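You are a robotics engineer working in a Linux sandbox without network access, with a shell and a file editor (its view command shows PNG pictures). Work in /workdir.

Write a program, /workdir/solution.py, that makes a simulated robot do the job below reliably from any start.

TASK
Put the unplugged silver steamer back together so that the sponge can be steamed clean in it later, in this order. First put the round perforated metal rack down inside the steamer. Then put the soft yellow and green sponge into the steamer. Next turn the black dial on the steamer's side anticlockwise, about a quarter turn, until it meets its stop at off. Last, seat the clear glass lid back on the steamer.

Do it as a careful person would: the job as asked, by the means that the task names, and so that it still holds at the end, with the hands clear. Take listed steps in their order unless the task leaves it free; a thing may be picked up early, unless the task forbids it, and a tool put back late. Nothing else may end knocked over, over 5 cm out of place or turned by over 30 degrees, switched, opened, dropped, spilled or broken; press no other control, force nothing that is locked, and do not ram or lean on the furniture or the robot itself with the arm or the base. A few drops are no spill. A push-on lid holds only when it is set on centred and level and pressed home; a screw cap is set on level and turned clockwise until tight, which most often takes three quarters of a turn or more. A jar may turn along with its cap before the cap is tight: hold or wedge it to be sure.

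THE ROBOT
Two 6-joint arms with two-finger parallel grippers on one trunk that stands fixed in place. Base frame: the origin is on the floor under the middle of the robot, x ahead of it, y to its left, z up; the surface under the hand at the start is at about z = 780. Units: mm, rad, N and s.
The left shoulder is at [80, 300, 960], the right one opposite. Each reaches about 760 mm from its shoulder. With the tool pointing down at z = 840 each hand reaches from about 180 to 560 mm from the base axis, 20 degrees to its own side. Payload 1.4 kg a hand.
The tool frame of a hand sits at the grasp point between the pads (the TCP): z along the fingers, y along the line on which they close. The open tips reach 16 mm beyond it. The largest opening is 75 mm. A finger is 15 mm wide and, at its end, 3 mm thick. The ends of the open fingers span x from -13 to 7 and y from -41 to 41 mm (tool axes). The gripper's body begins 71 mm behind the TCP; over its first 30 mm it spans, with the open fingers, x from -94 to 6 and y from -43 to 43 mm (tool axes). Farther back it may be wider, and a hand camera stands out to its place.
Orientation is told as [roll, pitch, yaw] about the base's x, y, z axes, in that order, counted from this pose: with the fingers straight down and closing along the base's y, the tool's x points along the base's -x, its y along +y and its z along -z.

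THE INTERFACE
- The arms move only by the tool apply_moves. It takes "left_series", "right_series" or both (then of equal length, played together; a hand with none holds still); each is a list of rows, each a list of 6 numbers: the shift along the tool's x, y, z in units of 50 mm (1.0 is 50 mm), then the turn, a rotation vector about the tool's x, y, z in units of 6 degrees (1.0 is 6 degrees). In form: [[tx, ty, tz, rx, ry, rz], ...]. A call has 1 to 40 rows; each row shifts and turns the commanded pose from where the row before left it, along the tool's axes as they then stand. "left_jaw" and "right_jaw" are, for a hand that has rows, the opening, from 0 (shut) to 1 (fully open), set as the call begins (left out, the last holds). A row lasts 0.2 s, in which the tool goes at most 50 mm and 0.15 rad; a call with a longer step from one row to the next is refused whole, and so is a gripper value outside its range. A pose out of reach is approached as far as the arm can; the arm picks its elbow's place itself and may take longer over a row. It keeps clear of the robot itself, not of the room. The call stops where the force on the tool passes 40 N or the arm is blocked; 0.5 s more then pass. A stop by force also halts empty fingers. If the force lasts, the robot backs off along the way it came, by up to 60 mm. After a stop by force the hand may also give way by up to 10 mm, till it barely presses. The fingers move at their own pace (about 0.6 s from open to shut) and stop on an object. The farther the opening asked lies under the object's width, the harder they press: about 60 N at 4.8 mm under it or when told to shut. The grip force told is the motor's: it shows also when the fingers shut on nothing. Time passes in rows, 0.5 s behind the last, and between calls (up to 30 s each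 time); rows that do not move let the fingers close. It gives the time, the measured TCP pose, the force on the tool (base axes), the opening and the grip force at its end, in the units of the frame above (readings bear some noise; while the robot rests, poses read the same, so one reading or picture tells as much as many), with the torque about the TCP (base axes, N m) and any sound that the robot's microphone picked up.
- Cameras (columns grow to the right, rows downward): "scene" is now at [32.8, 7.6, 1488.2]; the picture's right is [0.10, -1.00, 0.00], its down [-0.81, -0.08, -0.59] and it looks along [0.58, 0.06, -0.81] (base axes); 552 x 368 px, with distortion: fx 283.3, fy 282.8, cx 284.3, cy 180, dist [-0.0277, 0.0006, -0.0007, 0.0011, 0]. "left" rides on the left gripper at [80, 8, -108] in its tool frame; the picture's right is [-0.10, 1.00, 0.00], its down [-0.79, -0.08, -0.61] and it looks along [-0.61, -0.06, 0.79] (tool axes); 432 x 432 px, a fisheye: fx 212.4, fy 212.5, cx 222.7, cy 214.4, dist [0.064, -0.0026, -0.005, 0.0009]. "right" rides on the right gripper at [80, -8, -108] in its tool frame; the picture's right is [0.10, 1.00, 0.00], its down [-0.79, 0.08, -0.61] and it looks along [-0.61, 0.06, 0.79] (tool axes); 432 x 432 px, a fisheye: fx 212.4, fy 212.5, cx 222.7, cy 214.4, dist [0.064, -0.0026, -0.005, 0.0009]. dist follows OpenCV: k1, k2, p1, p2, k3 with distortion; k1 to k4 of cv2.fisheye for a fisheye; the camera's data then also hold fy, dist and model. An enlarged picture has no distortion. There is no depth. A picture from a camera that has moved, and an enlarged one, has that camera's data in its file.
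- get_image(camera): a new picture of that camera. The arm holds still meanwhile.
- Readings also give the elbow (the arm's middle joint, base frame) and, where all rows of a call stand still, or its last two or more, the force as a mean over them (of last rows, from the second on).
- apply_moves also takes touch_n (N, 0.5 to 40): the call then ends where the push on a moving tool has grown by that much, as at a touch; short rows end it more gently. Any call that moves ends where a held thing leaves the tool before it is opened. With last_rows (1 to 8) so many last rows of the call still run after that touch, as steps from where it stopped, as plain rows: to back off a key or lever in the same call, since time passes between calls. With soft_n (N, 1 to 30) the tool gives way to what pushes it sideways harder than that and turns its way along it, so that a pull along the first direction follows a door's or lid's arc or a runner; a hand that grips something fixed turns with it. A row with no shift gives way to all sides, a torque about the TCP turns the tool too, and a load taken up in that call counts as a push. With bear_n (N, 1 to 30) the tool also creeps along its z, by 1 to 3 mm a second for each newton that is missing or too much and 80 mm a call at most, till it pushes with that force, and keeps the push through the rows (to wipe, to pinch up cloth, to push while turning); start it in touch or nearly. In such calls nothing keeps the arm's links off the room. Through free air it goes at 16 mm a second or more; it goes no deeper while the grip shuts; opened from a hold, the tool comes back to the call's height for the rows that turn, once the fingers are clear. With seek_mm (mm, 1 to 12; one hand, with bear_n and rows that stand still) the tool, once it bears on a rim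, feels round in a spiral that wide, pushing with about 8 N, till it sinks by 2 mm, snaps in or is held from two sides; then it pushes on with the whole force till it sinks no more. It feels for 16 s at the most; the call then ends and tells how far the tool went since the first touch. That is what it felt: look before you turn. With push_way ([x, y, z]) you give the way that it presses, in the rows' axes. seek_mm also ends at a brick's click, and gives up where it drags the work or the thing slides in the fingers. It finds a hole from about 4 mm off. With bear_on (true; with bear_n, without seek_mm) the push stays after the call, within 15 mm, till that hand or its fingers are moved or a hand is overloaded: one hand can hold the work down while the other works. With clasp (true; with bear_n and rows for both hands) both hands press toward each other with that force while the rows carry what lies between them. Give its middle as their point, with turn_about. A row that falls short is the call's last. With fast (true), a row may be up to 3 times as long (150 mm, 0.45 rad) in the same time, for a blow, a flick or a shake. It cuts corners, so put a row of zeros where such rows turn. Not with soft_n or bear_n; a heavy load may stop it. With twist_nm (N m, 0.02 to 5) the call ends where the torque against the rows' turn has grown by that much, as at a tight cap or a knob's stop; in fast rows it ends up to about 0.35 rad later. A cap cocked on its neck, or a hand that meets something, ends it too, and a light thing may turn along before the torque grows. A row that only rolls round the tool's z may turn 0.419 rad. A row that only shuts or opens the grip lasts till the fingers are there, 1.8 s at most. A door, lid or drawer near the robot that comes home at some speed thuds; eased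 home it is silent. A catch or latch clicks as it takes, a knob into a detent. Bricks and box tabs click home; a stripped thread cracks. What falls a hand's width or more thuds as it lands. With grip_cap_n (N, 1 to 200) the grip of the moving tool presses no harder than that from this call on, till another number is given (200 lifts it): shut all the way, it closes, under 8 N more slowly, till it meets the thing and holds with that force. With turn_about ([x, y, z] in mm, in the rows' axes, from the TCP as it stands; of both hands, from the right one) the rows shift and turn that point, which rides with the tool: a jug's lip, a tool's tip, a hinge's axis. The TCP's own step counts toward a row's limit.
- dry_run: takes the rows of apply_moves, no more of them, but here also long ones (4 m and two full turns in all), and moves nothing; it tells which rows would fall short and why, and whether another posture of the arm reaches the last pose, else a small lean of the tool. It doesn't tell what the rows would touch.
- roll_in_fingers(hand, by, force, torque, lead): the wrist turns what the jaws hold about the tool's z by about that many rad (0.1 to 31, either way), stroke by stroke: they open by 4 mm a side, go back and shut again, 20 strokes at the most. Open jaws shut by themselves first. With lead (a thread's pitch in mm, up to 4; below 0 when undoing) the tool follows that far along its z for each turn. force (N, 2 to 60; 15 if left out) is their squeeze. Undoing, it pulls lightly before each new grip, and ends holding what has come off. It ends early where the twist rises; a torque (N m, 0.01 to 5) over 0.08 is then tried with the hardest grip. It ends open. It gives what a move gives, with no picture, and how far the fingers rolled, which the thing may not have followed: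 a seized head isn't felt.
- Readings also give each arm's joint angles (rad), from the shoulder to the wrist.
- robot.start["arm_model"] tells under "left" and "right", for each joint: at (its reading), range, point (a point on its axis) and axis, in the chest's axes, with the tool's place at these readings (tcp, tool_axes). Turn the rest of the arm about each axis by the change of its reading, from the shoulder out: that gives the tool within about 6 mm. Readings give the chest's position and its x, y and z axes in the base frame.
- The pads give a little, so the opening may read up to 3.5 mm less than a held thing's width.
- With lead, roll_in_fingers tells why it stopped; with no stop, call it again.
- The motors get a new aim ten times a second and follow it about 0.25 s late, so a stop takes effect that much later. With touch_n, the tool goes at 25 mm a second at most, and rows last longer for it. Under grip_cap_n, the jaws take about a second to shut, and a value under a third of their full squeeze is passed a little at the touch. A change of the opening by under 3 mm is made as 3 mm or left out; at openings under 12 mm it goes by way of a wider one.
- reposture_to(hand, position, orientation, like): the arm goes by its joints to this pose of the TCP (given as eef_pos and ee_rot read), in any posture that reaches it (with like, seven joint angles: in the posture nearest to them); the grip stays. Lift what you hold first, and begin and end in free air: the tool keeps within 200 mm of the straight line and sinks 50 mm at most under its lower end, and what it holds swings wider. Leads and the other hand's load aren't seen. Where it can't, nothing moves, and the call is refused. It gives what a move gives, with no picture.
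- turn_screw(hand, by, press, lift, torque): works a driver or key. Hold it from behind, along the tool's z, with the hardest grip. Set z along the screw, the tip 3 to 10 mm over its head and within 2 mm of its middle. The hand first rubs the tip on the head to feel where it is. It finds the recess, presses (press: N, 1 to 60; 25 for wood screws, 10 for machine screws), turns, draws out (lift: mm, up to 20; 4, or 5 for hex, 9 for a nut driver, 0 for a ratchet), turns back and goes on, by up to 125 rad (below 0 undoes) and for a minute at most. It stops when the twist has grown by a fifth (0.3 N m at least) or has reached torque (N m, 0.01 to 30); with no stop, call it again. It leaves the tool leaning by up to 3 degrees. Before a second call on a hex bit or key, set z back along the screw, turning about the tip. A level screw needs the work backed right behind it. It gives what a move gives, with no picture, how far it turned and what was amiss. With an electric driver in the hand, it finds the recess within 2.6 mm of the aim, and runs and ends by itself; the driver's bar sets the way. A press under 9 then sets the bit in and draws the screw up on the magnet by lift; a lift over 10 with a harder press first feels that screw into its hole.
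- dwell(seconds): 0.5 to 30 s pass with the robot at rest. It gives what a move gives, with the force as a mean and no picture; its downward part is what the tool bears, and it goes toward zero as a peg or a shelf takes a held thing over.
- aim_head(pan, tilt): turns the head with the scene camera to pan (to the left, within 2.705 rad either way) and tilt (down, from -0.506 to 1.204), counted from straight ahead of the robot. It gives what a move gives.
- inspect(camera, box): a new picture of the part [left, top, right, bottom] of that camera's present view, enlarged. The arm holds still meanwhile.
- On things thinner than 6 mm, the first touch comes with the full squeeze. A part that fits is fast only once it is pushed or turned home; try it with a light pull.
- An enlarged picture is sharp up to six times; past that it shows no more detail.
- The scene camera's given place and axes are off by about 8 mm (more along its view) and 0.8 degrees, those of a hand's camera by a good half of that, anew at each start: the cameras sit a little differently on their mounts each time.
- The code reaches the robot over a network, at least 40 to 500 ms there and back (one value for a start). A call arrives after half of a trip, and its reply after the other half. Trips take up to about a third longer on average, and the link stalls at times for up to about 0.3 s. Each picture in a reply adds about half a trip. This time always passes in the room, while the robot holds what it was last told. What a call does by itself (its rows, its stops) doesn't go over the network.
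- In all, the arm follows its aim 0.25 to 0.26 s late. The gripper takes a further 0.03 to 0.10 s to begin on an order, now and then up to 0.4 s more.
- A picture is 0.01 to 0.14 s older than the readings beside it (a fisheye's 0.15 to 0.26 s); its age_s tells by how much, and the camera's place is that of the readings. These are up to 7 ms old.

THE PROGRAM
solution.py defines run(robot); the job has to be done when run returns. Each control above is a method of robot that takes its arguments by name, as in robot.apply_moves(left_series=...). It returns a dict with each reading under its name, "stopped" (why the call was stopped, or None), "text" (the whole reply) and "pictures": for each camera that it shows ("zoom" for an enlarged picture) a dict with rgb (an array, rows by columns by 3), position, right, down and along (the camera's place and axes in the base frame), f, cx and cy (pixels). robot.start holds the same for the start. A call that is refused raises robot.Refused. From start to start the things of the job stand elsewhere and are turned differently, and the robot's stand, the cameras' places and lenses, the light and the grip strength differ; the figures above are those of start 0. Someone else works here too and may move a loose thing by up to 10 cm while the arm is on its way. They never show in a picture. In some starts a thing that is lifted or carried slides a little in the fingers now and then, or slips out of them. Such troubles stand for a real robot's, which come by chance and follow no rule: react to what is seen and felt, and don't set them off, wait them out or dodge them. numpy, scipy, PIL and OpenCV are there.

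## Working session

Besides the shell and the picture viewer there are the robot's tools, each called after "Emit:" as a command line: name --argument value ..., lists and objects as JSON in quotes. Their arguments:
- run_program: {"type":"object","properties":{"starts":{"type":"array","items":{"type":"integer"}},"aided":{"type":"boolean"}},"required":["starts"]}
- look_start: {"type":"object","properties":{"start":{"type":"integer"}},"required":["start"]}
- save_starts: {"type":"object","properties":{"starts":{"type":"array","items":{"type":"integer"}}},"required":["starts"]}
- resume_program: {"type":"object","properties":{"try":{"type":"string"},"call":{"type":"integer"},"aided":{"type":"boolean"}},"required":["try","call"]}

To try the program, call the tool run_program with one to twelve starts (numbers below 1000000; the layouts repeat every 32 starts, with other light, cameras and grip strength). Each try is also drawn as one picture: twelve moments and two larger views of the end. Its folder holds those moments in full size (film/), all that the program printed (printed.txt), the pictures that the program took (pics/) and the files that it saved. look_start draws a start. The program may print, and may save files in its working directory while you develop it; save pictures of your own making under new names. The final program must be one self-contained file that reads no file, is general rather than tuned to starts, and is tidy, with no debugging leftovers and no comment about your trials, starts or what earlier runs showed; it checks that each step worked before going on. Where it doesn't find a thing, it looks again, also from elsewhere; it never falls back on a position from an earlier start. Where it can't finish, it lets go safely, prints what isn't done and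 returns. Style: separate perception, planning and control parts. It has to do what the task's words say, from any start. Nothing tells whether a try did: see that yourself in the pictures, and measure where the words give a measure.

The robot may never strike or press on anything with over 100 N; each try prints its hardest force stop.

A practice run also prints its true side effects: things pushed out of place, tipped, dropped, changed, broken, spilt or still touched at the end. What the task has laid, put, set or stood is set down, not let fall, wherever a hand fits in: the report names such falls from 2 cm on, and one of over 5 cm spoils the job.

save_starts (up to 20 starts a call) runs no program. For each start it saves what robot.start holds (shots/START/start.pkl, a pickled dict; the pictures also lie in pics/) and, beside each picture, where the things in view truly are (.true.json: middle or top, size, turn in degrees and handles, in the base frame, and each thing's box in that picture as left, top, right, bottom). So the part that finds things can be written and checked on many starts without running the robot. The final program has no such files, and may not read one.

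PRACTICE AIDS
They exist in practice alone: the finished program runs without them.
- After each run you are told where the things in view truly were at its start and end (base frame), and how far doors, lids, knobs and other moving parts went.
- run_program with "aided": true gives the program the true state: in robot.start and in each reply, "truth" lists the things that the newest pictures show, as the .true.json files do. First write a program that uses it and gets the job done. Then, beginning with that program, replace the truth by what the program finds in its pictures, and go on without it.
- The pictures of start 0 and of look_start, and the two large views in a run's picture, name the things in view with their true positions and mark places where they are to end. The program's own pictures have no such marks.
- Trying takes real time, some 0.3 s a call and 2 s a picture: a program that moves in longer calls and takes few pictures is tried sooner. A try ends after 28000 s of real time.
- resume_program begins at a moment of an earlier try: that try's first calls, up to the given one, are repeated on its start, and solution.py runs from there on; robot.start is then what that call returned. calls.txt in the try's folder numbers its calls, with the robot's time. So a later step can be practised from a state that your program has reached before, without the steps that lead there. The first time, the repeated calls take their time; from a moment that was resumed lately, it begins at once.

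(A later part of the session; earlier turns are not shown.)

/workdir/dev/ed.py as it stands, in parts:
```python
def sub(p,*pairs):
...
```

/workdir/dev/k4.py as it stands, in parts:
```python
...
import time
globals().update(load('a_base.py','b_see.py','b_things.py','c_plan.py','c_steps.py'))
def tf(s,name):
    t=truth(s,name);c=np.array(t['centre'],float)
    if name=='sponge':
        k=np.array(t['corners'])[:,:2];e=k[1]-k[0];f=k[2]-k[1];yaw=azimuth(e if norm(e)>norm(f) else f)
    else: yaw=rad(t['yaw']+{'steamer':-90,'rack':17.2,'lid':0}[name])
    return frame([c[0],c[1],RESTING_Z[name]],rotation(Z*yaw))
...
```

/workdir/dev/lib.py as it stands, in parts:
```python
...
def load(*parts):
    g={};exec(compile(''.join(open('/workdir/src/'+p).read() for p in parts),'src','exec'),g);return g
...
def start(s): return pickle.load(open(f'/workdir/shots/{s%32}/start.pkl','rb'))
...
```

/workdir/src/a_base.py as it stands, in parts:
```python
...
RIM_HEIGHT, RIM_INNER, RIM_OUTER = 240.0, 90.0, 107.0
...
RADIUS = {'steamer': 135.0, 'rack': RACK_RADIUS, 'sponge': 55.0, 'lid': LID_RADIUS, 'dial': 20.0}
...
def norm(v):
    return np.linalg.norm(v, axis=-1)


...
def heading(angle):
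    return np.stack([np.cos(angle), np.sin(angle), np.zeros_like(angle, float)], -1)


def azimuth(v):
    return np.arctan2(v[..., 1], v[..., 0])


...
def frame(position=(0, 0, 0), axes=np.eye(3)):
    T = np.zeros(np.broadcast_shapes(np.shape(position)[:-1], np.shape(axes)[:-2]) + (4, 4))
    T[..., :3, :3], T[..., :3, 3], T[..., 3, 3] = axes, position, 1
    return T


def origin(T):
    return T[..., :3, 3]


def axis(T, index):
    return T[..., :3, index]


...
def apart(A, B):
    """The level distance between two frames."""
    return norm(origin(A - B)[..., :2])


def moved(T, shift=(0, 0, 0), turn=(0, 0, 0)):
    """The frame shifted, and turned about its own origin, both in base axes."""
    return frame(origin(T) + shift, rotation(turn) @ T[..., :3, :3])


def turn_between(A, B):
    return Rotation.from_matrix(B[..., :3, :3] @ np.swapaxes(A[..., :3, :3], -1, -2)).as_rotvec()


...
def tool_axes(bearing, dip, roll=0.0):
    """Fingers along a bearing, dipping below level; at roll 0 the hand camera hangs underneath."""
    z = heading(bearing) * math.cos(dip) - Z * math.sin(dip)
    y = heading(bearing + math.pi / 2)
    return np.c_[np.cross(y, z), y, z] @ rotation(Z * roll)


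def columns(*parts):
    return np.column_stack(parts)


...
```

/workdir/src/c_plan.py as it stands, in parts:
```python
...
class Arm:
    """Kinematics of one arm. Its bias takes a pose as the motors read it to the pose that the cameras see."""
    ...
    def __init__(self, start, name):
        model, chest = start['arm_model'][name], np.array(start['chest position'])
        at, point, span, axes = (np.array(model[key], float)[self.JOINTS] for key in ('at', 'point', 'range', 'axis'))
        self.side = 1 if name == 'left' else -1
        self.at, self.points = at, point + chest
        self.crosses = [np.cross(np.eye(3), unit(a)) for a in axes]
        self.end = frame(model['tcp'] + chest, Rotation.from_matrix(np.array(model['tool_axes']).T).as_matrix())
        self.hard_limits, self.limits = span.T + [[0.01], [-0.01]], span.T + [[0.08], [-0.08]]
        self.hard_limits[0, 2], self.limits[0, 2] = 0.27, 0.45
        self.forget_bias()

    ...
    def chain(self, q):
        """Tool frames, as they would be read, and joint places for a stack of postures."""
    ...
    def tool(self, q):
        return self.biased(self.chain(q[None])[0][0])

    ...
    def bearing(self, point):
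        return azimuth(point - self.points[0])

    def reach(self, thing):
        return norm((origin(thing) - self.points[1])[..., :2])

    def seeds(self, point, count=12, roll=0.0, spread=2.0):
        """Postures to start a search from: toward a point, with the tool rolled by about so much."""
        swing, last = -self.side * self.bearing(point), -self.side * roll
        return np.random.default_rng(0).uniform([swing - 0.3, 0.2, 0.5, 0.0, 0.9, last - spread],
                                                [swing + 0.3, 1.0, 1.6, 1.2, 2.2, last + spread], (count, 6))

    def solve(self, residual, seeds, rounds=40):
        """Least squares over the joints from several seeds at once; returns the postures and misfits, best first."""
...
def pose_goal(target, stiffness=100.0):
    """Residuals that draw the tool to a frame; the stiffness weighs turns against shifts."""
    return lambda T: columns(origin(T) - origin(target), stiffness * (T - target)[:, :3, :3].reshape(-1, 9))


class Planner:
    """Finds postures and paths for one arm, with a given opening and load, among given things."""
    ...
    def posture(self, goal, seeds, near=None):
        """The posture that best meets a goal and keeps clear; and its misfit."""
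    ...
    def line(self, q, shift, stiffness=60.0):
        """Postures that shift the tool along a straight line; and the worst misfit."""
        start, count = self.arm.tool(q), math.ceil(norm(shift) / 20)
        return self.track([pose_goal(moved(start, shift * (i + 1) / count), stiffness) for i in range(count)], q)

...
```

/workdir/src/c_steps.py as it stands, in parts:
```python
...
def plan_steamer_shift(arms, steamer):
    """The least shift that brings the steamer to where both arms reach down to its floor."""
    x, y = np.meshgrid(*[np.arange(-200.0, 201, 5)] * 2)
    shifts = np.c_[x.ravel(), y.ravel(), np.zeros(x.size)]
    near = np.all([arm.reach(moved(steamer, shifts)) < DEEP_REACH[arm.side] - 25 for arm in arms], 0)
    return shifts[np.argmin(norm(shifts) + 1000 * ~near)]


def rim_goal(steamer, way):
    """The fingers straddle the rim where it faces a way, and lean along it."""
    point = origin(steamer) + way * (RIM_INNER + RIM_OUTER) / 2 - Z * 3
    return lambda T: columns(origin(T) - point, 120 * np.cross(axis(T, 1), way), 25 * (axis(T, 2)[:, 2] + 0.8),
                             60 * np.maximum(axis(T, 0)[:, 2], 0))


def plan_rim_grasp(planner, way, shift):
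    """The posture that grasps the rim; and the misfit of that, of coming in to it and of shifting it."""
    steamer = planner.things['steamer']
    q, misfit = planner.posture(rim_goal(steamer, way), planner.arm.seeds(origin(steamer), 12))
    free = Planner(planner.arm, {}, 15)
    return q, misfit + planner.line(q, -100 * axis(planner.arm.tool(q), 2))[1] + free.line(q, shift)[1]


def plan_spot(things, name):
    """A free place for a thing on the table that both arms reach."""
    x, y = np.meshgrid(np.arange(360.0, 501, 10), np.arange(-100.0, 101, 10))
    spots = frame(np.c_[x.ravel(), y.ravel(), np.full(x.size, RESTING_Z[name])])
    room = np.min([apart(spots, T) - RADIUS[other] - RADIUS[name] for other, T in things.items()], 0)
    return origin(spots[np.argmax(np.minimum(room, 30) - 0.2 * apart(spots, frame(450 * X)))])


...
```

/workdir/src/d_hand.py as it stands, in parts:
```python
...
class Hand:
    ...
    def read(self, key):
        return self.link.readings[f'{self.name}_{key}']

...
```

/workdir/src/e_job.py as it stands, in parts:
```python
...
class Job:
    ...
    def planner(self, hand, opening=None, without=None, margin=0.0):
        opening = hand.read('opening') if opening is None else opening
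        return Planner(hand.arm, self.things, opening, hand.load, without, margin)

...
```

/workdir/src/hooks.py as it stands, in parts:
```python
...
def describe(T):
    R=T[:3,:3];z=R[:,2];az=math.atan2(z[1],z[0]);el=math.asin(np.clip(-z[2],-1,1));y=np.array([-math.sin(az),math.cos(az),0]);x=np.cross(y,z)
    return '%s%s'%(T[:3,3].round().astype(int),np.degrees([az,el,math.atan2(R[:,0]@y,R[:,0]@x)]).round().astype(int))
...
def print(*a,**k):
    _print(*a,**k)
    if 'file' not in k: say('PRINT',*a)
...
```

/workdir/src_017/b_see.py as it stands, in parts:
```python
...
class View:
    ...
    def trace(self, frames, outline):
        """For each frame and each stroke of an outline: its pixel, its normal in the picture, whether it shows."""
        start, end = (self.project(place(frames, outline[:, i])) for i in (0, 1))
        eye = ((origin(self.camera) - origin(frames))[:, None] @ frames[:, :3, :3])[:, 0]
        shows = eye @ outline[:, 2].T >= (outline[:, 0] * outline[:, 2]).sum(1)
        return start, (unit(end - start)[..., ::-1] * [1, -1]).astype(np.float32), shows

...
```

```bash
cd /workdir; for s in 30 29 23; do echo "#### $s"; sed 's/  */ /g; s/\[ /[/g; s/\.0\([],]\)/\1/g' runs/019_start$s/trace.txt | cut -c1-150 | sed -n '/^shift/,$p' | grep -v "fit steamer measure"; done
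```

```text
#### 30
shift [-100. 30. 0.]
 17 r go<slide_steamer [539 -52 1078][73 37 -1] lag [-1 1 -1] 0.3 sag [0 0 0 0 0 0] F [0 0 2] op 52.1
 19 fit steamer sight<check_steamer 0.51 [655.7 10.4 1031. ] yaw -179 tilt 3.5 high -16 off [-1. 14. 11.] [-1. -3. 0.]
 20 r slide_steamer<run [553 -6 1044][73 37 0] lag [0 0 -3] 0.7 sag [0 0 0 0 0 0] F [-8 -3 -2] op 52.1
 21 r settle<slide_steamer [553 -6 1039][74 38 1] lag [0 1 3] 0.5 sag [0 0 0 0 0 0] F [-7 -4 -4] op 52.1
 22 r settle<slide_steamer [554 -5 1036][74 38 1] lag [-1 0 6] 0.4 sag [0 0 0 0 0 0] F [-6 -2 -3] op 52.1
 23 r settle<slide_steamer [553 -5 1047][73 37 0] lag [0 0 -5] 0.7 sag [0 0 0 0 0 0] F [10 3 3] op 52.1
 24 r slide_steamer<run [562 24 1029][73 37 -1] lag [0 1 -12] 1.2 sag [0 0 0 0 0 0] F [0 -1 0] op 52.1
 25 r jaw grip<slide_steamer [564 23 1019][72 37 -1] op 15.5
 26 r slide_steamer<run [564 23 1020][72 38 -1] lag [-2 1 3] 1.1 sag [0 0 0 0 0 0] F [6 3 0] op 15.2
 27 r slide_steamer<run [561 24 1020][71 38 -2] lag [-15 6 3] 2.9 sag [0 0 0 0 0 0] F [16 5 3] op 15.2
 TRUE steamer c [650, 0, 902] y -90.0 t 1
 TRUE dial c [536, 0, 831] n 120.0
 28 r slide_steamer<run [555 24 1019][70 39 -3] lag [-26 11 4] 4.5 sag [0 0 0 0 0 0] F [-1 -4 -7] op 15.2
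 TRUE steamer c [646, -1, 904] y -90.0 t 3
 TRUE dial c [534, 0, 831] n 120.0
 29 r slide_steamer<run [547 25 1020][67 39 -6] lag [-35 15 4] 6.4 sag [0 0 0 0 0 0] F [21 4 1] op 15.2
 TRUE steamer c [640, -2, 907] y -91.0 t 5
 TRUE dial c [531, 1, 829] n 120.0
 30 r slide_steamer<run [537 26 1019][65 39 -8] lag [-41 19 4] 8.0 sag [0 0 0 0 0 0] F [14 1 -1] op 14.9
 TRUE steamer c [632, -3, 910] y -92.0 t 7
 TRUE dial c [527, 1, 828] n 120.0
 31 r slide_steamer<run [526 27 1018][62 39 -10] lag [-47 23 5] 9.7 sag [0 0 0 0 0 0] F [14 1 -1] op 14.9
 TRUE steamer c [623, -3, 912] y -93.0 t 9
 TRUE dial c [520, 3, 827] n 120.0
 32 r slide_steamer<run [514 29 1018][61 39 -11] lag [-52 25 5] 10.7 sag [0 0 0 0 0 0] F [16 3 -2] op 14.9
 TRUE steamer c [626, 5, 904] y -88.0 t 3
 TRUE dial c [515, 1, 830] n 120.0
 33 r slide_steamer<run [528 24 1018][69 38 -6] lag [-15 5 -2] 4.2 sag [0 0 0 0 0 0] F [-2 -2 0] op 14.9
 TRUE steamer c [632, 6, 900] y -87.0 t 0
 TRUE dial c [517, 1, 832] n 120.0
 34 r jaw let_go<slide_steamer [523 27 1018][71 37 -3] op 52.1
 TRUE steamer c [632, 7, 900] y -87.0 t 0
 TRUE dial c [517, 0, 832] n 120.0
 35 r slide_steamer<run [498 -16 1052][73 38 0] lag [0 0 1] 0.4 sag [0 0 0 0 0 0] F [3 3 1] op 51.8
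 36 r go<rest [235 -624 1008][-62 61 -1] lag [-1 -2 2] 0.7 sag [0 0 0 0 0 0] F [3 -2 1] op 51.8
moved [-20.6 6.5 0. ]
 39 r go<slide_steamer [521 -40 1078][72 41 0] lag [-2 1 4] 0.8 sag [0 0 0 0 0 0] F [9 2 6] op 51.8
 41 fit steamer sight<check_steamer 0.54 [634.4 17.9 1030.7] yaw -176 tilt 3.4 high -12 off [-2. 15. 11.] [-1. -3. 1.]
 42 r slide_steamer<run [535 4 1047][72 41 -1] lag [-2 0 -4] 1.0 sag [0 0 0 0 0 0] F [-6 -3 -2] op 51.8
 43 r settle<slide_steamer [533 5 1041][73 43 1] lag [1 -1 3] 1.0 sag [0 0 0 0 0 0] F [-7 -4 -3] op 51.8
 44 r settle<slide_steamer [534 5 1035][73 43 1] lag [-1 -1 9] 1.3 sag [0 0 0 0 0 0] F [6 2 2] op 51.8
 45 r settle<slide_steamer [532 3 1050][72 42 -1] lag [1 2 -7] 0.9 sag [0 -1 0 0 0 0] F [9 5 3] op 51.8
 46 r slide_steamer<run [543 33 1031][71 41 -2] lag [-1 0 -14] 1.8 sag [0 -1 0 0 0 0] F [-4 -3 -1] op 51.8
 47 r jaw grip<slide_steamer [544 32 1029][71 41 -2] op 13.9
 48 r slide_steamer<run [544 32 1029][71 41 -2] lag [-2 1 -12] 1.9 sag [0 -1 0 0 0 0] F [4 1 4] op 13.9
 49 r slide_steamer<run [547 30 1029][71 41 -2] lag [5 0 -13] 0.9 sag [0 -1 0 0 0 0] F [-5 -2 -1] op 13.9
 50 r slide_steamer<run [548 29 1029][71 40 -1] lag [14 -3 -13] 1.2 sag [0 -1 0 0 0 0] F [-8 0 0] op 13.9
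 51 r slide_steamer<run [544 30 1029][71 40 -1] lag [4 -1 -12] 1.0 sag [0 -1 0 0 0 0] F [6 3 3] op 13.9
 52 r jaw let_go<slide_steamer [544 30 1032][71 40 -1] op 51.8
 53 r slide_steamer<run [533 -15 1056][72 42 -1] lag [1 0 -1] 0.6 sag [0 -1 0 0 0 0] F [7 5 1] op 51.8
 54 r go<rest [234 -625 1009][-62 60 0] lag [-1 -1 1] 0.4 sag [0 0 0 0 0 0] F [3 -2 2] op 51.8
left [-20.5 6.5 0. ]
#### 29
shift [-95. -70. 0.]
 17 l go<slide_steamer [526 104 1095][-52 49 1] lag [-1 0 -2] 0.5 sag [0 0 0 0 0 0] F [-5 1 -4] op 52.0
 19 fit steamer sight<check_steamer 0.58 [655.4 94.3 1034.9] yaw -178 tilt 1.8 high -47 off [12. -17. 15.] [-1. -1. 9.]
 20 l slide_steamer<run [551 73 1041][-54 48 0] lag [-3 1 6] 0.4 sag [0 0 0 0 0 0] F [8 -3 3] op 52.0
 21 l settle<slide_steamer [546 76 1051][-54 48 0] lag [2 -2 -5] 0.2 sag [0 -1 0 1 0 0] F [-6 2 -3] op 52.0
 22 l settle<slide_steamer [548 73 1046][-54 48 0] lag [0 1 1] 0.1 sag [0 0 0 0 0 0] F [6 -3 3] op 52.0
 23 l slide_steamer<run [564 52 1023][-54 47 0] lag [0 1 -6] 0.7 sag [0 0 0 0 0 0] F [-9 5 -4] op 52.0
 TRUE steamer c [653, 101, 900] y -91.0 t 0
 TRUE dial c [538, 102, 832] n 120.0
 24 l jaw grip<slide_steamer [568 55 1015][-52 48 1] op 17.9
 TRUE steamer c [653, 100, 900] y -91.0 t 0
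 TRUE dial c [537, 102, 832] n 120.0
 25 l slide_steamer<run [567 55 1017][-52 48 1] lag [-4 -2 6] 1.6 sag [0 0 0 0 0 0] F [0 0 -1] op 17.9
 TRUE steamer c [652, 100, 900] y -91.0 t 0
 26 l slide_steamer<run [563 55 1015][-51 48 1] lag [-15 -14 8] 2.2 sag [0 0 0 0 0 0] F [11 1 0] op 17.9
 TRUE steamer c [648, 102, 902] y -89.0 t 1
 TRUE dial c [534, 101, 832] n 120.0
 27 l slide_steamer<run [557 52 1014][-48 49 3] lag [-25 -23 9] 4.8 sag [0 0 0 0 0 0] F [-6 10 -12] op 17.9
 TRUE steamer c [644, 100, 905] y -89.0 t 3
 TRUE dial c [532, 100, 832] n 120.0
 28 l slide_steamer<run [551 46 1015][-45 48 6] lag [-34 -29 9] 6.6 sag [0 0 0 0 0 0] F [14 2 0] op 17.9
 TRUE steamer c [638, 96, 911] y -89.0 t 6
 TRUE dial c [530, 98, 833] n 120.0
 29 l slide_steamer<run [540 39 1015][-42 48 9] lag [-39 -33 9] 8.1 sag [0 0 0 0 0 0] F [15 0 0] op 17.7
 TRUE steamer c [632, 93, 916] y -88.0 t 9
 TRUE dial c [527, 97, 833] n 120.0
 30 l slide_steamer<run [528 32 1013][-40 48 11] lag [-43 -37 10] 9.5 sag [0 0 0 0 0 0] F [15 1 0] op 17.5
 TRUE steamer c [624, 86, 921] y -89.0 t 13
 TRUE dial c [524, 95, 833] n 120.0
 31 l slide_steamer<run [513 23 1011][-38 48 12] lag [-45 -40 12] 10.6 sag [0 0 0 0 0 0] F [16 0 0] op 17.5
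 TRUE steamer c [634, 99, 911] y -90.0 t 7
 TRUE dial c [528, 100, 829] n 120.0
 32 l slide_steamer<run [532 49 1013][-46 48 4] lag [-19 -26 4] 5.8 sag [0 0 0 0 0 0] F [-4 7 0] op 17.5
 TRUE steamer c [649, 101, 900] y -90.0 t 0
 TRUE dial c [534, 101, 832] n 120.0
 33 l jaw let_go<slide_steamer [542 44 1022][-45 45 7] op 52.9
 TRUE steamer c [648, 98, 900] y -92.0 t 0
 TRUE dial c [533, 102, 832] n 120.0
 34 l slide_steamer<run [484 55 1056][-54 48 1] lag [-1 -3 3] 0.7 sag [0 0 0 0 0 0] F [6 -3 4] op 52.4
 35 l go<rest [234 627 1008][62 60 0] lag [0 0 2] 0.1 sag [0 0 0 0 0 0] F [2 3 2] op 52.4
moved [-4.9 -2. 0. ]
 38 l go<slide_steamer [530 132 1092][-62 46 6] lag [-8 0 0] 1.5 sag [0 0 0 0 0 0] F [4 0 2] op 52.4
 40 fit steamer sight<check_steamer 0.56 [651.1 93.9 1034. ] yaw 180 tilt 2.0 high -33 off [13. -15. 14.] [-1. -2. 9.]
 41 l slide_steamer<run [538 97 1050][-67 48 1] lag [-1 0 -3] 0.7 sag [0 0 0 0 0 0] F [-3 1 -2] op 52.4
 42 l settle<slide_steamer [537 97 1044][-68 49 0] lag [0 -1 3] 0.4 sag [0 0 0 0 0 0] F [-5 2 -3] op 52.4
 43 l settle<slide_steamer [538 97 1048][-67 49 1] lag [-1 -1 0] 0.4 sag [0 0 0 0 0 0] F [6 -3 3] op 52.4
 44 l slide_steamer<run [548 72 1019][-68 49 1] lag [-1 1 -2] 0.6 sag [0 0 0 0 0 0] F [-9 4 -4] op 52.4
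 TRUE steamer c [648, 98, 900] y -91.0 t 0
 TRUE dial c [533, 100, 832] n 120.0
 45 l jaw grip<slide_steamer [554 72 1014][-67 49 2] op 15.1
 46 l slide_steamer<run [554 72 1014][-67 49 2] lag [-7 1 3] 1.8 sag [0 0 0 0 0 0] F [10 -2 4] op 15.1
 47 l slide_steamer<run [555 74 1014][-67 49 3] lag [-4 1 3] 1.6 sag [0 0 0 0 0 0] F [-1 1 0] op 15.1
 48 l slide_steamer<run [556 74 1014][-67 49 3] lag [-1 0 2] 1.5 sag [0 0 0 0 0 0] F [-4 1 0] op 15.1
 49 l jaw let_go<slide_steamer [557 74 1019][-67 48 2] op 52.0
 50 l slide_steamer<run [538 111 1063][-65 48 3] lag [0 0 -2] 0.4 sag [0 0 0 0 0 0] F [4 -1 1] op 52.0
 51 l go<rest [234 627 1008][62 60 0] lag [0 0 2] 0.0 sag [0 0 0 0 0 0] F [2 2 2] op 52.0
left [-5.1 -1.8 0. ]
#### 23
shift [-70. -5. 0.]
 !! 17 stopped in row 30 (left hand): the force on the tool passed its limit at 40 N (the readings are from after the stop); the commanded pose is now
 17 l go<slide_steamer [574 94 1071][-73 34 16] lag [0 1 0] 0.1 sag [0 0 0 0 0 0] F [4 -2 -1] op 52.1
```

View /workdir/runs/019_start30/film.png

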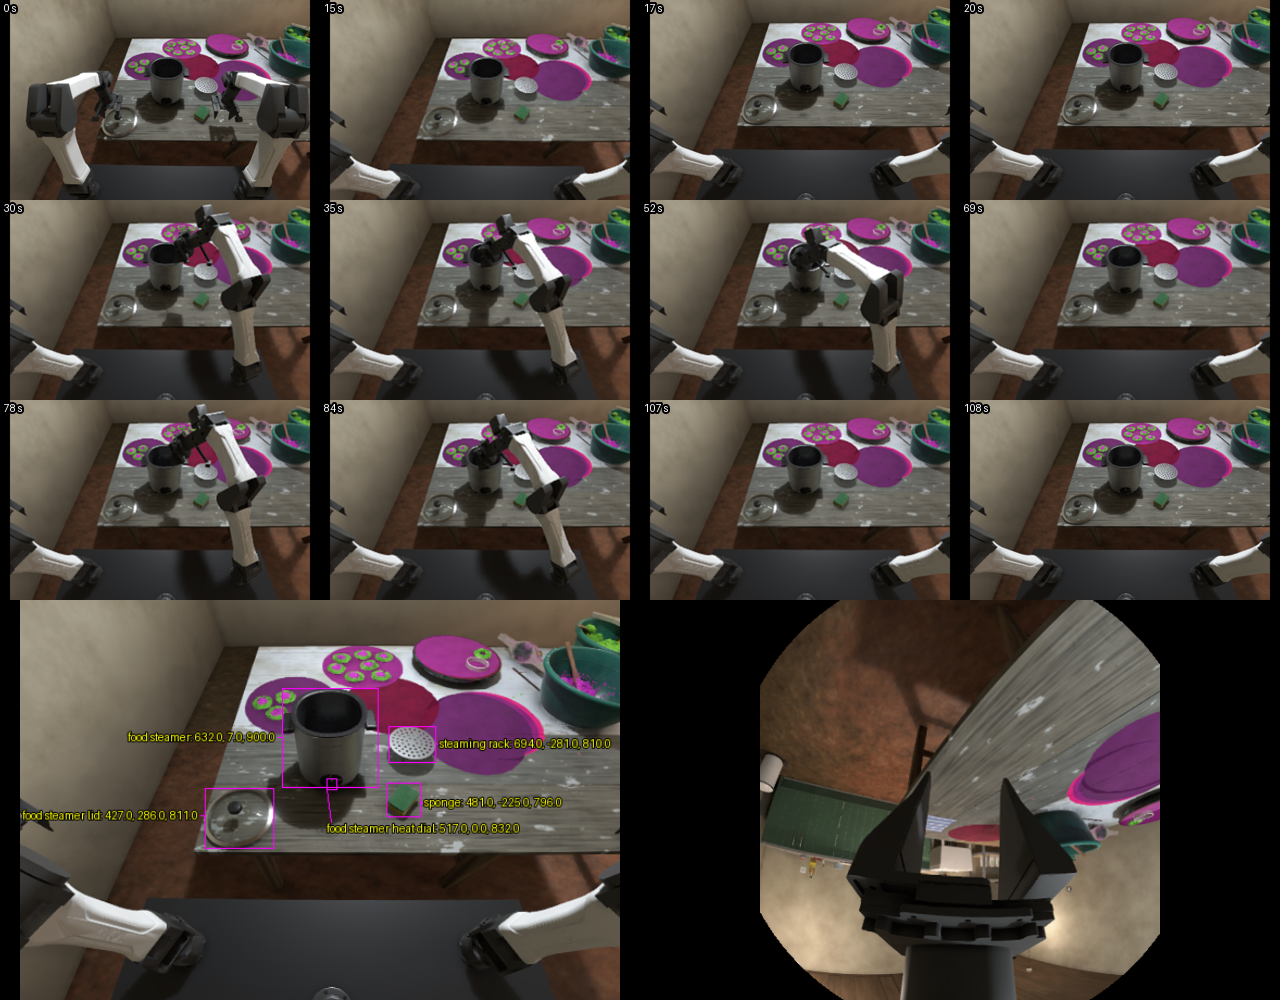

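```bash
cd /workdir; tail -5 runs/019_start23/calls.txt | cut -c1-400; ls runs/019_start23; cat > dev/q1.py <<'E'
from k4 import *
for s in range(32):
    T={n:tf(s,n) for n in('steamer','rack','sponge','lid')};st=start(s);A=[Arm(st,n) for n in('left','right')]
    print(s,*[str(origin(T[n])[:2].astype(int)) for n in T],'yaw %.0f'%np.degrees(azimuth(axis(T['steamer'],0))),'L%.0f R%.0f'%tuple(a.reach(T['steamer']) for a in A))
print(np.array(st['arm_model']['left']['range']))
E
cd dev; python q1.py; grep -n '!!' -B2 -A1 ../runs/018_start55/trace.txt | sed 's/  */ /g' | cut -c1-170 | head -30
```

```text
13 21.4 s get_image
14 21.9 s inspect
15 22.4 s get_image
16 23.3 s inspect
17 32.4 s apply_moves
calls.txt
film
film.png
log.pkl
pics
printed.txt
solution.py
trace.txt
0 [607  17] [ 671 -267] [ 418 -193] [428 296] yaw -98 L598 R615
1 [415 -40] [ 475 -319] [ 307 -412] [475 238] yaw -98 L477 R424
2 [648 -15] [ 653 -278] [ 390 -214] [419 298] yaw -176 L649 R635
3 [503   0] [ 512 -278] [ 310 -330] [479 284] yaw -180 L519 R518
4 [553 -50] [ 578 -312] [ 312 -297] [487 233] yaw -180 L588 R547
5 [489  51] [ 626 -222] [ 434 -249] [386 353] yaw -104 L479 R539
6 [492 -13] [ 502 -279] [ 319 -213] [488 299] yaw 171 L517 R502
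7 [420 -73] [ 547 -332] [ 352 -373] [405 206] yaw -98 L505 R424
8 [468 -57] [ 575 -337] [ 418 -398] [408 250] yaw 179 L527 R471
9 [530  38] [ 581 -235] [ 323 -331] [411 318] yaw -103 L521 R563
10 [526 -24] [ 620 -304] [ 333 -280] [443 293] yaw -109 L551 R524
11 [581 -26] [ 672 -274] [ 364 -299] [525 295] yaw -177 L598 R571
12 [594 -11] [ 643 -277] [ 442 -279] [438 294] yaw -114 L601 R590
13 [445 -47] [ 597 -358] [ 321 -351] [374 239] yaw 128 L504 R458
14 [591  -8] [ 623 -272] [ 351 -219] [460 304] yaw 170 L597 R589
15 [587  40] [ 628 -262] [ 406 -247] [411 327] yaw -162 L570 R610
16 [603  50] [ 626 -234] [ 340 -209] [394 334] yaw -180 L580 R629
17 [607  11] [ 662 -306] [ 509 -347] [494 290] yaw -180 L601 R612
18 [603  50] [ 628 -223] [ 422 -299] [372 300] yaw -180 L580 R629
19 [589 -69] [ 645 -337] [ 474 -373] [398 248] yaw -165 L629 R559
20 [591  44] [ 633 -245] [ 483 -219] [424 334] yaw 179 L571 R616
21 [603   0] [ 611 -284] [ 355 -220] [355 227] yaw -180 L603 R603
22 [549  -9] [ 604 -294] [ 336 -316] [442 296] yaw -105 L562 R552
23 [626  26] [ 616 -226] [ 374 -233] [416 350] yaw 179 L611 R636
24 [567 -51] [ 615 -326] [ 410 -355] [546 261] yaw -177 L600 R559
25 [503   0] [ 527 -284] [ 304 -359] [260 238] yaw -180 L519 R532
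26 [486 -21] [ 640 -270] [ 492 -278] [372 294] yaw -119 L517 R493
27 [553  50] [ 572 -214] [ 354 -217] [479 351] yaw -180 L535 R588
28 [500 -27] [ 574 -294] [ 280 -190] [546 304] yaw -173 L532 R512
29 [653 100] [ 689 -141] [ 484 -241] [424 396] yaw -180 L607 R699
30 [653   0] [ 694 -281] [ 481 -225] [427 286] yaw -180 L647 R647
31 [565  51] [ 615 -231] [ 376 -314] [406 343] yaw -179 L545 R599
[[-2.6  3. ]
 [-1.5  2.1]
 [ 0.   0. ]
 [ 0.   3.1]
 [-1.5  1.5]
 [ 0.   3.1]
 [-2.1  2.1]]
264- plan_rack_push 39 [676 -9 945][ 4 48 -92]
265- 218 l level_rack<put_rack [661 2 956][ 13 44 -67] lag [-1 -4 9] 0.5 sag [0 0 0 0 0 0] F [-12 7 -3] op 0.0
266: !! 219 stopped in row 5 (left hand): the force on the tool passed its limit at 40 N (the readings are from after the stop); the commanded pose is now the measured on
267- 219 l level_rack<put_rack [660 -4 941][ 12 47 -73] lag [0 0 0] 0.1 sag [0 0 0 0 0 0] F [ 7 -5 3] op 0.0
--
269-===== clear_away
270- TRUE rack c [648.0, 9.0, 873.0] y -165.0 t 41
271: !! 220 stopped in row 5 (left hand): the force on the tool passed its limit at 40 N (the readings are from after the stop); the commanded pose is now the measured on
272- 220 l leave<rest [668 -10 956][ 6 47 -87] lag [0 0 1] 0.1 sag [0 0 0 0 0 0] F [0 0 1] op 0.0
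273- TRUE rack c [645.0, 11.0, 873.0] y -163.0 t 45
274: !! 221 stopped in row 6 (left hand): the force on the tool passed its limit at 40 N (the readings are from after the stop); the commanded pose is now the measured on
275- 221 l leave<rest [655 -1 948][ 12 46 -67] lag [ 0 0 -1] 0.1 sag [0 0 0 0 0 0] F [ 8 -5 1] op 0.0
276: !! 223 stopped in row 4 (left hand): the force on the tool passed its limit at 40 N (the readings are from after the stop); the commanded pose is now the measured on
277- 223 l leave<rest [ 650 10 1055][-48 36 60] lag [0 0 0] 0.1 sag [0 0 0 0 0 0] F [ 6 -3 3] op 0.0
278: !! 225 stopped in row 20 (left hand): the force on the tool passed its limit at 40 N (the readings are from after the stop); the commanded pose is now the measured o
279- 225 l leave<rest [ 641 17 1041][-43 39 46] lag [0 0 0] 0.0 sag [0 0 0 0 0 0] F [ 5 -3 0] op 0.0
```

View /workdir/runs/019_start23/film.png

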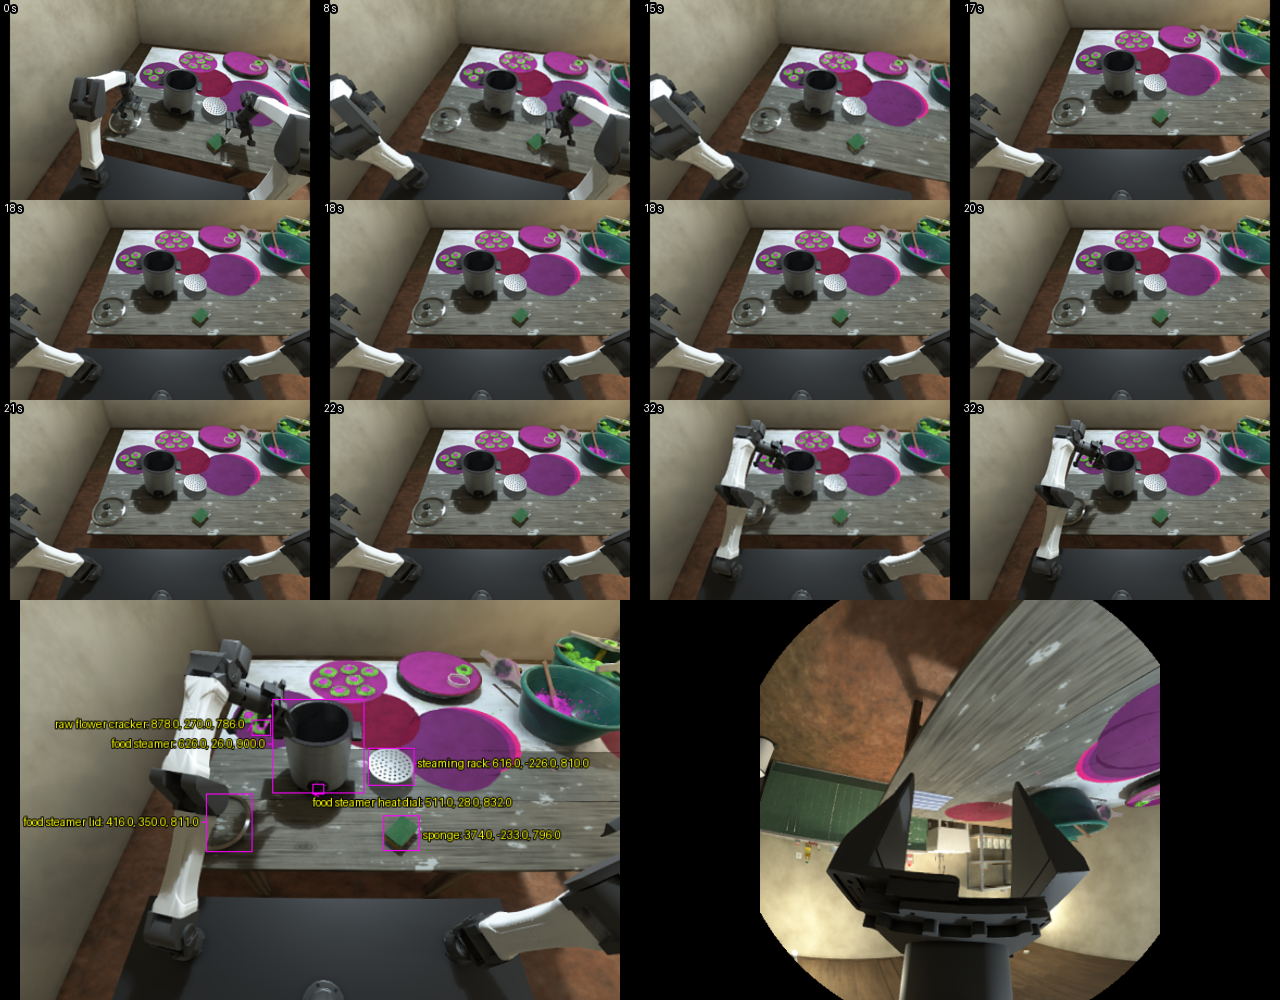

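```bash
cd /workdir/dev; cat > q2.py <<'E'
from k4 import *
import re
A={n[0]:Arm(start(0),n) for n in('left','right')}
def ik(a,p,o):
    T=frame(p,tool_axes(*np.radians(o)));q,m=a.solve(pose_goal(T),a.seeds(np.array(p,float),12));return q[0],m[0]
def gain(a,q):
    Ts=a.chain(q+1e-4*np.eye(7,6,-1))[0];J=np.c_[origin(Ts[1:]-Ts[0])/1e-1,turn_between(Ts[0],Ts[1:])/1e-4]
    return np.linalg.inv(J)[:3]
for f in sorted(glob.glob('/workdir/runs/01[5-9]*/trace.txt')):
    L=open(f).read().split('\n')
    for i,l in enumerate(L):
        if 'force on the tool' in l:
            m=re.match(r'\s+(\d+) (\w) (\S+) \[(.*?)\]\[(.*?)\]',L[i+1])
            if not m: continue
            p,o=[list(map(float,m[k].split())) for k in(4,5)];q,e=ik(A[m[2]],p,o)
            print(f.split('/')[3],m[1],m[2],m[3],p,o,'q',np.round(q,2).tolist(),'gain',norm(gain(A[m[2]],q).T).round(0))
for e in(0.2,0.27,0.35,.45,.55,.65,.8,1.,1.5):
    q=np.array([0,.9,e,.5,1.57,0]);print(e,norm(gain(A['l'],q).T).round(1),A['l'].tool(q)[:3,3])
E
python q2.py
```

```text
Traceback (most recent call last):
  File "/workdir/dev/q2.py", line 15, in <module>
    p,o=[list(map(float,m[k].split())) for k in(4,5)];q,e=ik(A[m[2]],p,o)
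                                                          ~~^^^^^^^^^^^^^
  File "/workdir/dev/q2.py", line 5, in ik
    T=frame(p,tool_axes(*np.radians(o)));q,m=a.solve(pose_goal(T),a.seeds(np.array(p,float),12));return q[0],m[0]
                                             ~~~~~~~^^^^^^^^^^^^^^^^^^^^^^^^^^^^^^^^^^^^^^^^^^^^
  File "src", line 581, in solve
  File "src", line 603, in <lambda>
ValueError: operands could not be broadcast together with shapes (12,6) (4,4) 
```

```bash
cd /workdir/dev; sed -i 's/q,m=a.solve(pose_goal(T),/q,m=a.solve(lambda q:pose_goal(T)(a.chain(q)[0]),/' q2.py; python q2.py
```

```text
018_start55 219 l level_rack<put_rack [660.0, -4.0, 941.0] [12.0, 47.0, -73.0] q [0.52, 1.15, 0.45, 0.87, 2.04, 1.84] gain [ 2. 18. 37. 19.  1.  2.]
018_start55 220 l leave<rest [668.0, -10.0, 956.0] [6.0, 47.0, -87.0] q [0.51, 1.14, 0.45, 0.84, 1.97, 1.98] gain [ 2. 18. 37. 19.  1.  1.]
018_start55 221 l leave<rest [655.0, -1.0, 948.0] [12.0, 46.0, -67.0] q [0.53, 1.13, 0.45, 0.88, 2.05, 1.73] gain [ 2. 18. 37. 19.  1.  2.]
018_start55 223 l leave<rest [650.0, 10.0, 1055.0] [-48.0, 36.0, 60.0] q [0.44, 0.96, 0.45, 0.81, 1.25, -1.29] gain [ 2. 18. 37. 19.  2.  1.]
018_start55 225 l leave<rest [641.0, 17.0, 1041.0] [-43.0, 39.0, 46.0] q [0.45, 0.96, 0.45, 0.84, 1.34, -0.99] gain [ 2. 18. 37. 19.  1.  1.]
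019_start23 17 l go<slide_steamer [574.0, 94.0, 1071.0] [-73.0, 34.0, 16.0] q [0.21, 0.83, 0.48, 1.21, 0.76, -1.07] gain [ 2. 16. 32. 17.  1.  2.]
0.2 [  2.   94.5 193.4  98.9   2.    0.1] [ 716.9  299.9 1237.9]
0.27 [  2.  126.6 259.2 132.6   2.    0.2] [ 723.8  299.9 1207.6]
0.35 [ 1.9 34.5 70.6 36.1  1.9  0.3] [ 729.   299.9 1172.4]
0.45 [ 1.9 18.2 37.  19.   1.8  0.5] [ 731.6  299.9 1128. ]
0.55 [ 1.9 12.4 25.1 13.   1.7  0.7] [ 729.8  299.9 1083.6]
0.65 [ 1.9  9.5 19.   9.9  1.7  0.9] [ 723.5  299.9 1039.6]
0.8 [ 1.9  7.1 14.   7.5  1.5  1.1] [705.9 299.9 975.3]
1.0 [ 1.9  5.5 10.5  5.8  1.3  1.4] [667.9 299.9 895. ]
1.5 [2.2 4.  6.6 4.2 0.5 2.1] [511.3 299.9 740.4]
```

```bash
cd /workdir/dev; cat > e4.py <<'E'
from ed import sub
sub('c_plan.py',("self.hard_limits[0, 2], self.limits[0, 2] = 0.27, 0.45","self.hard_limits[0, 2], self.limits[0, 2] = 0.4, 0.6"))
sub('c_steps.py',(("def rim_goal","def plan_spot"),'''def rim_goal(steamer, way):
    """The fingers straddle the rim where it faces a way, and dip along it with the camera underneath."""
    point = origin(steamer) + way * (RIM_INNER + RIM_OUTER) / 2 - Z * 2
    return lambda T: columns(origin(T) - point, 120 * (axis(T, 1) - way * np.sign(way[1])), 40 * (axis(T, 2)[:, 2] + 0.8))


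def plan_rim_approach(planner, way, seeds):
    """Postures that bring the open fingers down over the rim; and their misfit."""
    q, misfit = planner.posture(rim_goal(planner.things['steamer'], way), seeds)
    path, worst = planner.line(q, Z * 30 - 70 * axis(planner.arm.tool(q), 2))
    return path[::-1] + [q], max(misfit, worst)


'''))
E
python e4.py; cat > k7.py <<'E'
from k4 import *
globals().update(load('a_base.py','b_see.py','b_things.py','c_plan.py','c_steps.py','d_hand.py','hooks.py'))
import builtins;print=builtins.print
for s in range(32):
    T={n:tf(s,n) for n in('steamer','rack','sponge','lid')};st=start(s);A=[Arm(st,n) for n in('left','right')]
    if all(a.reach(T['steamer'])<560 for a in A): continue
    sh=plan_steamer_shift(A,T['steamer']);S2=moved(T['steamer'],sh)
    print(s,sh[:2],'room',[round(apart(S2,T[n])-RADIUS[n]-107) for n in('rack','sponge','lid')],end=' ')
    b=np.mean([a.bearing(origin(T['steamer'])) for a in A])
    for th in(T,{**T,'steamer':S2}):
      for a in A:
        p,m=plan_rim_approach(Planner(a,th,52),heading(b+a.side*math.pi/2),a.seeds(origin(T['steamer']),6,0,.4));q=p[-1];print('| %.0f'%m,'['+describe(a.tool(q)).split('][')[1],'%.1f'%q[2],end=' ')
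    print()
E
python k7.py
```

```text
0 [-50.  10.] room [128, 98, 84] | 5 [ 1 47  0] 0.6 | 4 [ 2 44  0] 0.6 | 4 [ 1 53  0] 0.9 | 8 [ 1 52  0] 0.6 
2 [-95.  35.] room [127, 123, 95] | 8 [-2 37  0] 0.6 | 7 [-1 39  0] 0.6 | 4 [-1 53  0] 0.9 | 8 [-1 53  0] 0.7 
4 [-30.  25.] room [105, 182, 46] | 7 [-4 50  0] 0.6 | 3 [-4 53  0] 1.0 | 4 [-4 53  0] 0.9 | 3 [-4 53  0] 1.1 
9 [0. 0.] room [91, 261, 90] | 3 [ 3 53  0] 1.1 | 6 [ 3 53  0] 0.8 | 3 [ 3 53  0] 1.1 | 6 [ 3 53  0] 0.8 
11 [-45.  20.] room [114, 178, 87] | 5 [-2 48  0] 0.6 | 8 [-2 53  0] 0.6 | 4 [-2 53  0] 0.9 | 4 [-2 53  0] 1.0 
12 [-45.  25.] room [119, 150, 87] | 5 [-1 47  0] 0.6 | 6 [-1 49  0] 0.6 | 4 [-1 53  0] 0.9 | 6 [-1 53  0] 0.8 
14 [-40.  25.] room [111, 147, 87] | 5 [-1 48  0] 0.6 | 6 [-1 50  0] 0.6 | 4 [-1 53  0] 0.9 | 7 [-1 53  0] 0.7 
15 [-35.  -5.] room [120, 156, 110] | 8 [ 3 53  0] 0.6 | 4 [ 4 45  0] 0.6 | 3 [ 3 53  0] 1.0 | 8 [ 3 52  0] 0.6 
16 [-50. -15.] room [92, 162, 125] | 7 [ 4 51  0] 0.6 | 6 [ 4 41  0] 0.6 | 3 [ 4 53  0] 1.0 | 7 [ 4 52  0] 0.6 
17 [-55.  10.] room [158, 209, 61] | 5 [ 1 47  0] 0.6 | 4 [ 1 45  0] 0.6 | 4 [ 1 53  0] 0.9 | 8 [ 1 53  0] 0.7 
18 [-50. -15.] room [82, 197, 107] | 7 [ 4 51  0] 0.6 | 6 [ 4 41  0] 0.6 | 3 [ 4 53  0] 1.0 | 7 [ 4 52  0] 0.6 
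19 [-65.  45.] room [149, 191, 86] | 6 [-6 41  0] 0.6 | 5 [-6 53  0] 0.8 | 4 [-6 53  0] 0.9 | 3 [-6 53  0] 1.1 
20 [-35. -15.] room [98, 97, 118] | 8 [ 4 53  0] 0.6 | 4 [ 4 44  0] 0.6 | 4 [ 4 53  0] 0.9 | 7 [ 4 52  0] 0.6 
21 [-50.  20.] room [122, 149, 72] | 5 [ 0 46  0] 0.6 | 5 [ 0 46  0] 0.6 | 4 [ 0 53  0] 0.9 | 8 [ 0 53  0] 0.6 
22 [-10.  10.] room [115, 214, 97] | 6 [-1 53  0] 0.8 | 4 [-1 53  0] 0.9 | 4 [-1 53  0] 0.9 | 4 [-1 53  0] 0.9 
23 [-70.   0.] room [72, 155, 139] | 4 [ 2 45  0] 0.6 | 7 [ 2 40  0] 0.6 | 4 [ 2 53  0] 0.9 | 8 [ 2 52  0] 0.6 
24 [-45.  25.] room [127, 186, 74] | 5 [-4 48  0] 0.6 | 4 [-4 53  0] 0.9 | 4 [-4 53  0] 0.9 | 3 [-4 53  0] 1.2 
27 [ -5. -10.] room [68, 160, 105] | 3 [ 4 53  0] 1.0 | 7 [ 4 50  0] 0.6 | 3 [ 4 53  0] 1.0 | 8 [ 4 52  0] 0.6 
29 [-100.  -65.] room [35, 122, 169] | 4 [ 7 45  0] 0.6 | 15 [ 8 26  1] 0.6 | 4 [ 8 53  0] 1.0 | 7 [ 8 51  0] 0.6 
30 [-100.   20.] room [145, 93, 80] | 8 [ 0 37  0] 0.6 | 8 [ 0 37  0] 0.6 | 4 [ 0 53  0] 0.9 | 8 [ 0 53  0] 0.7 
31 [-20.  -5.] room [99, 236, 114] | 4 [ 4 53  0] 0.9 | 5 [ 4 48  0] 0.6 | 3 [ 4 53  0] 1.1 | 8 [ 4 52  0] 0.6 
```

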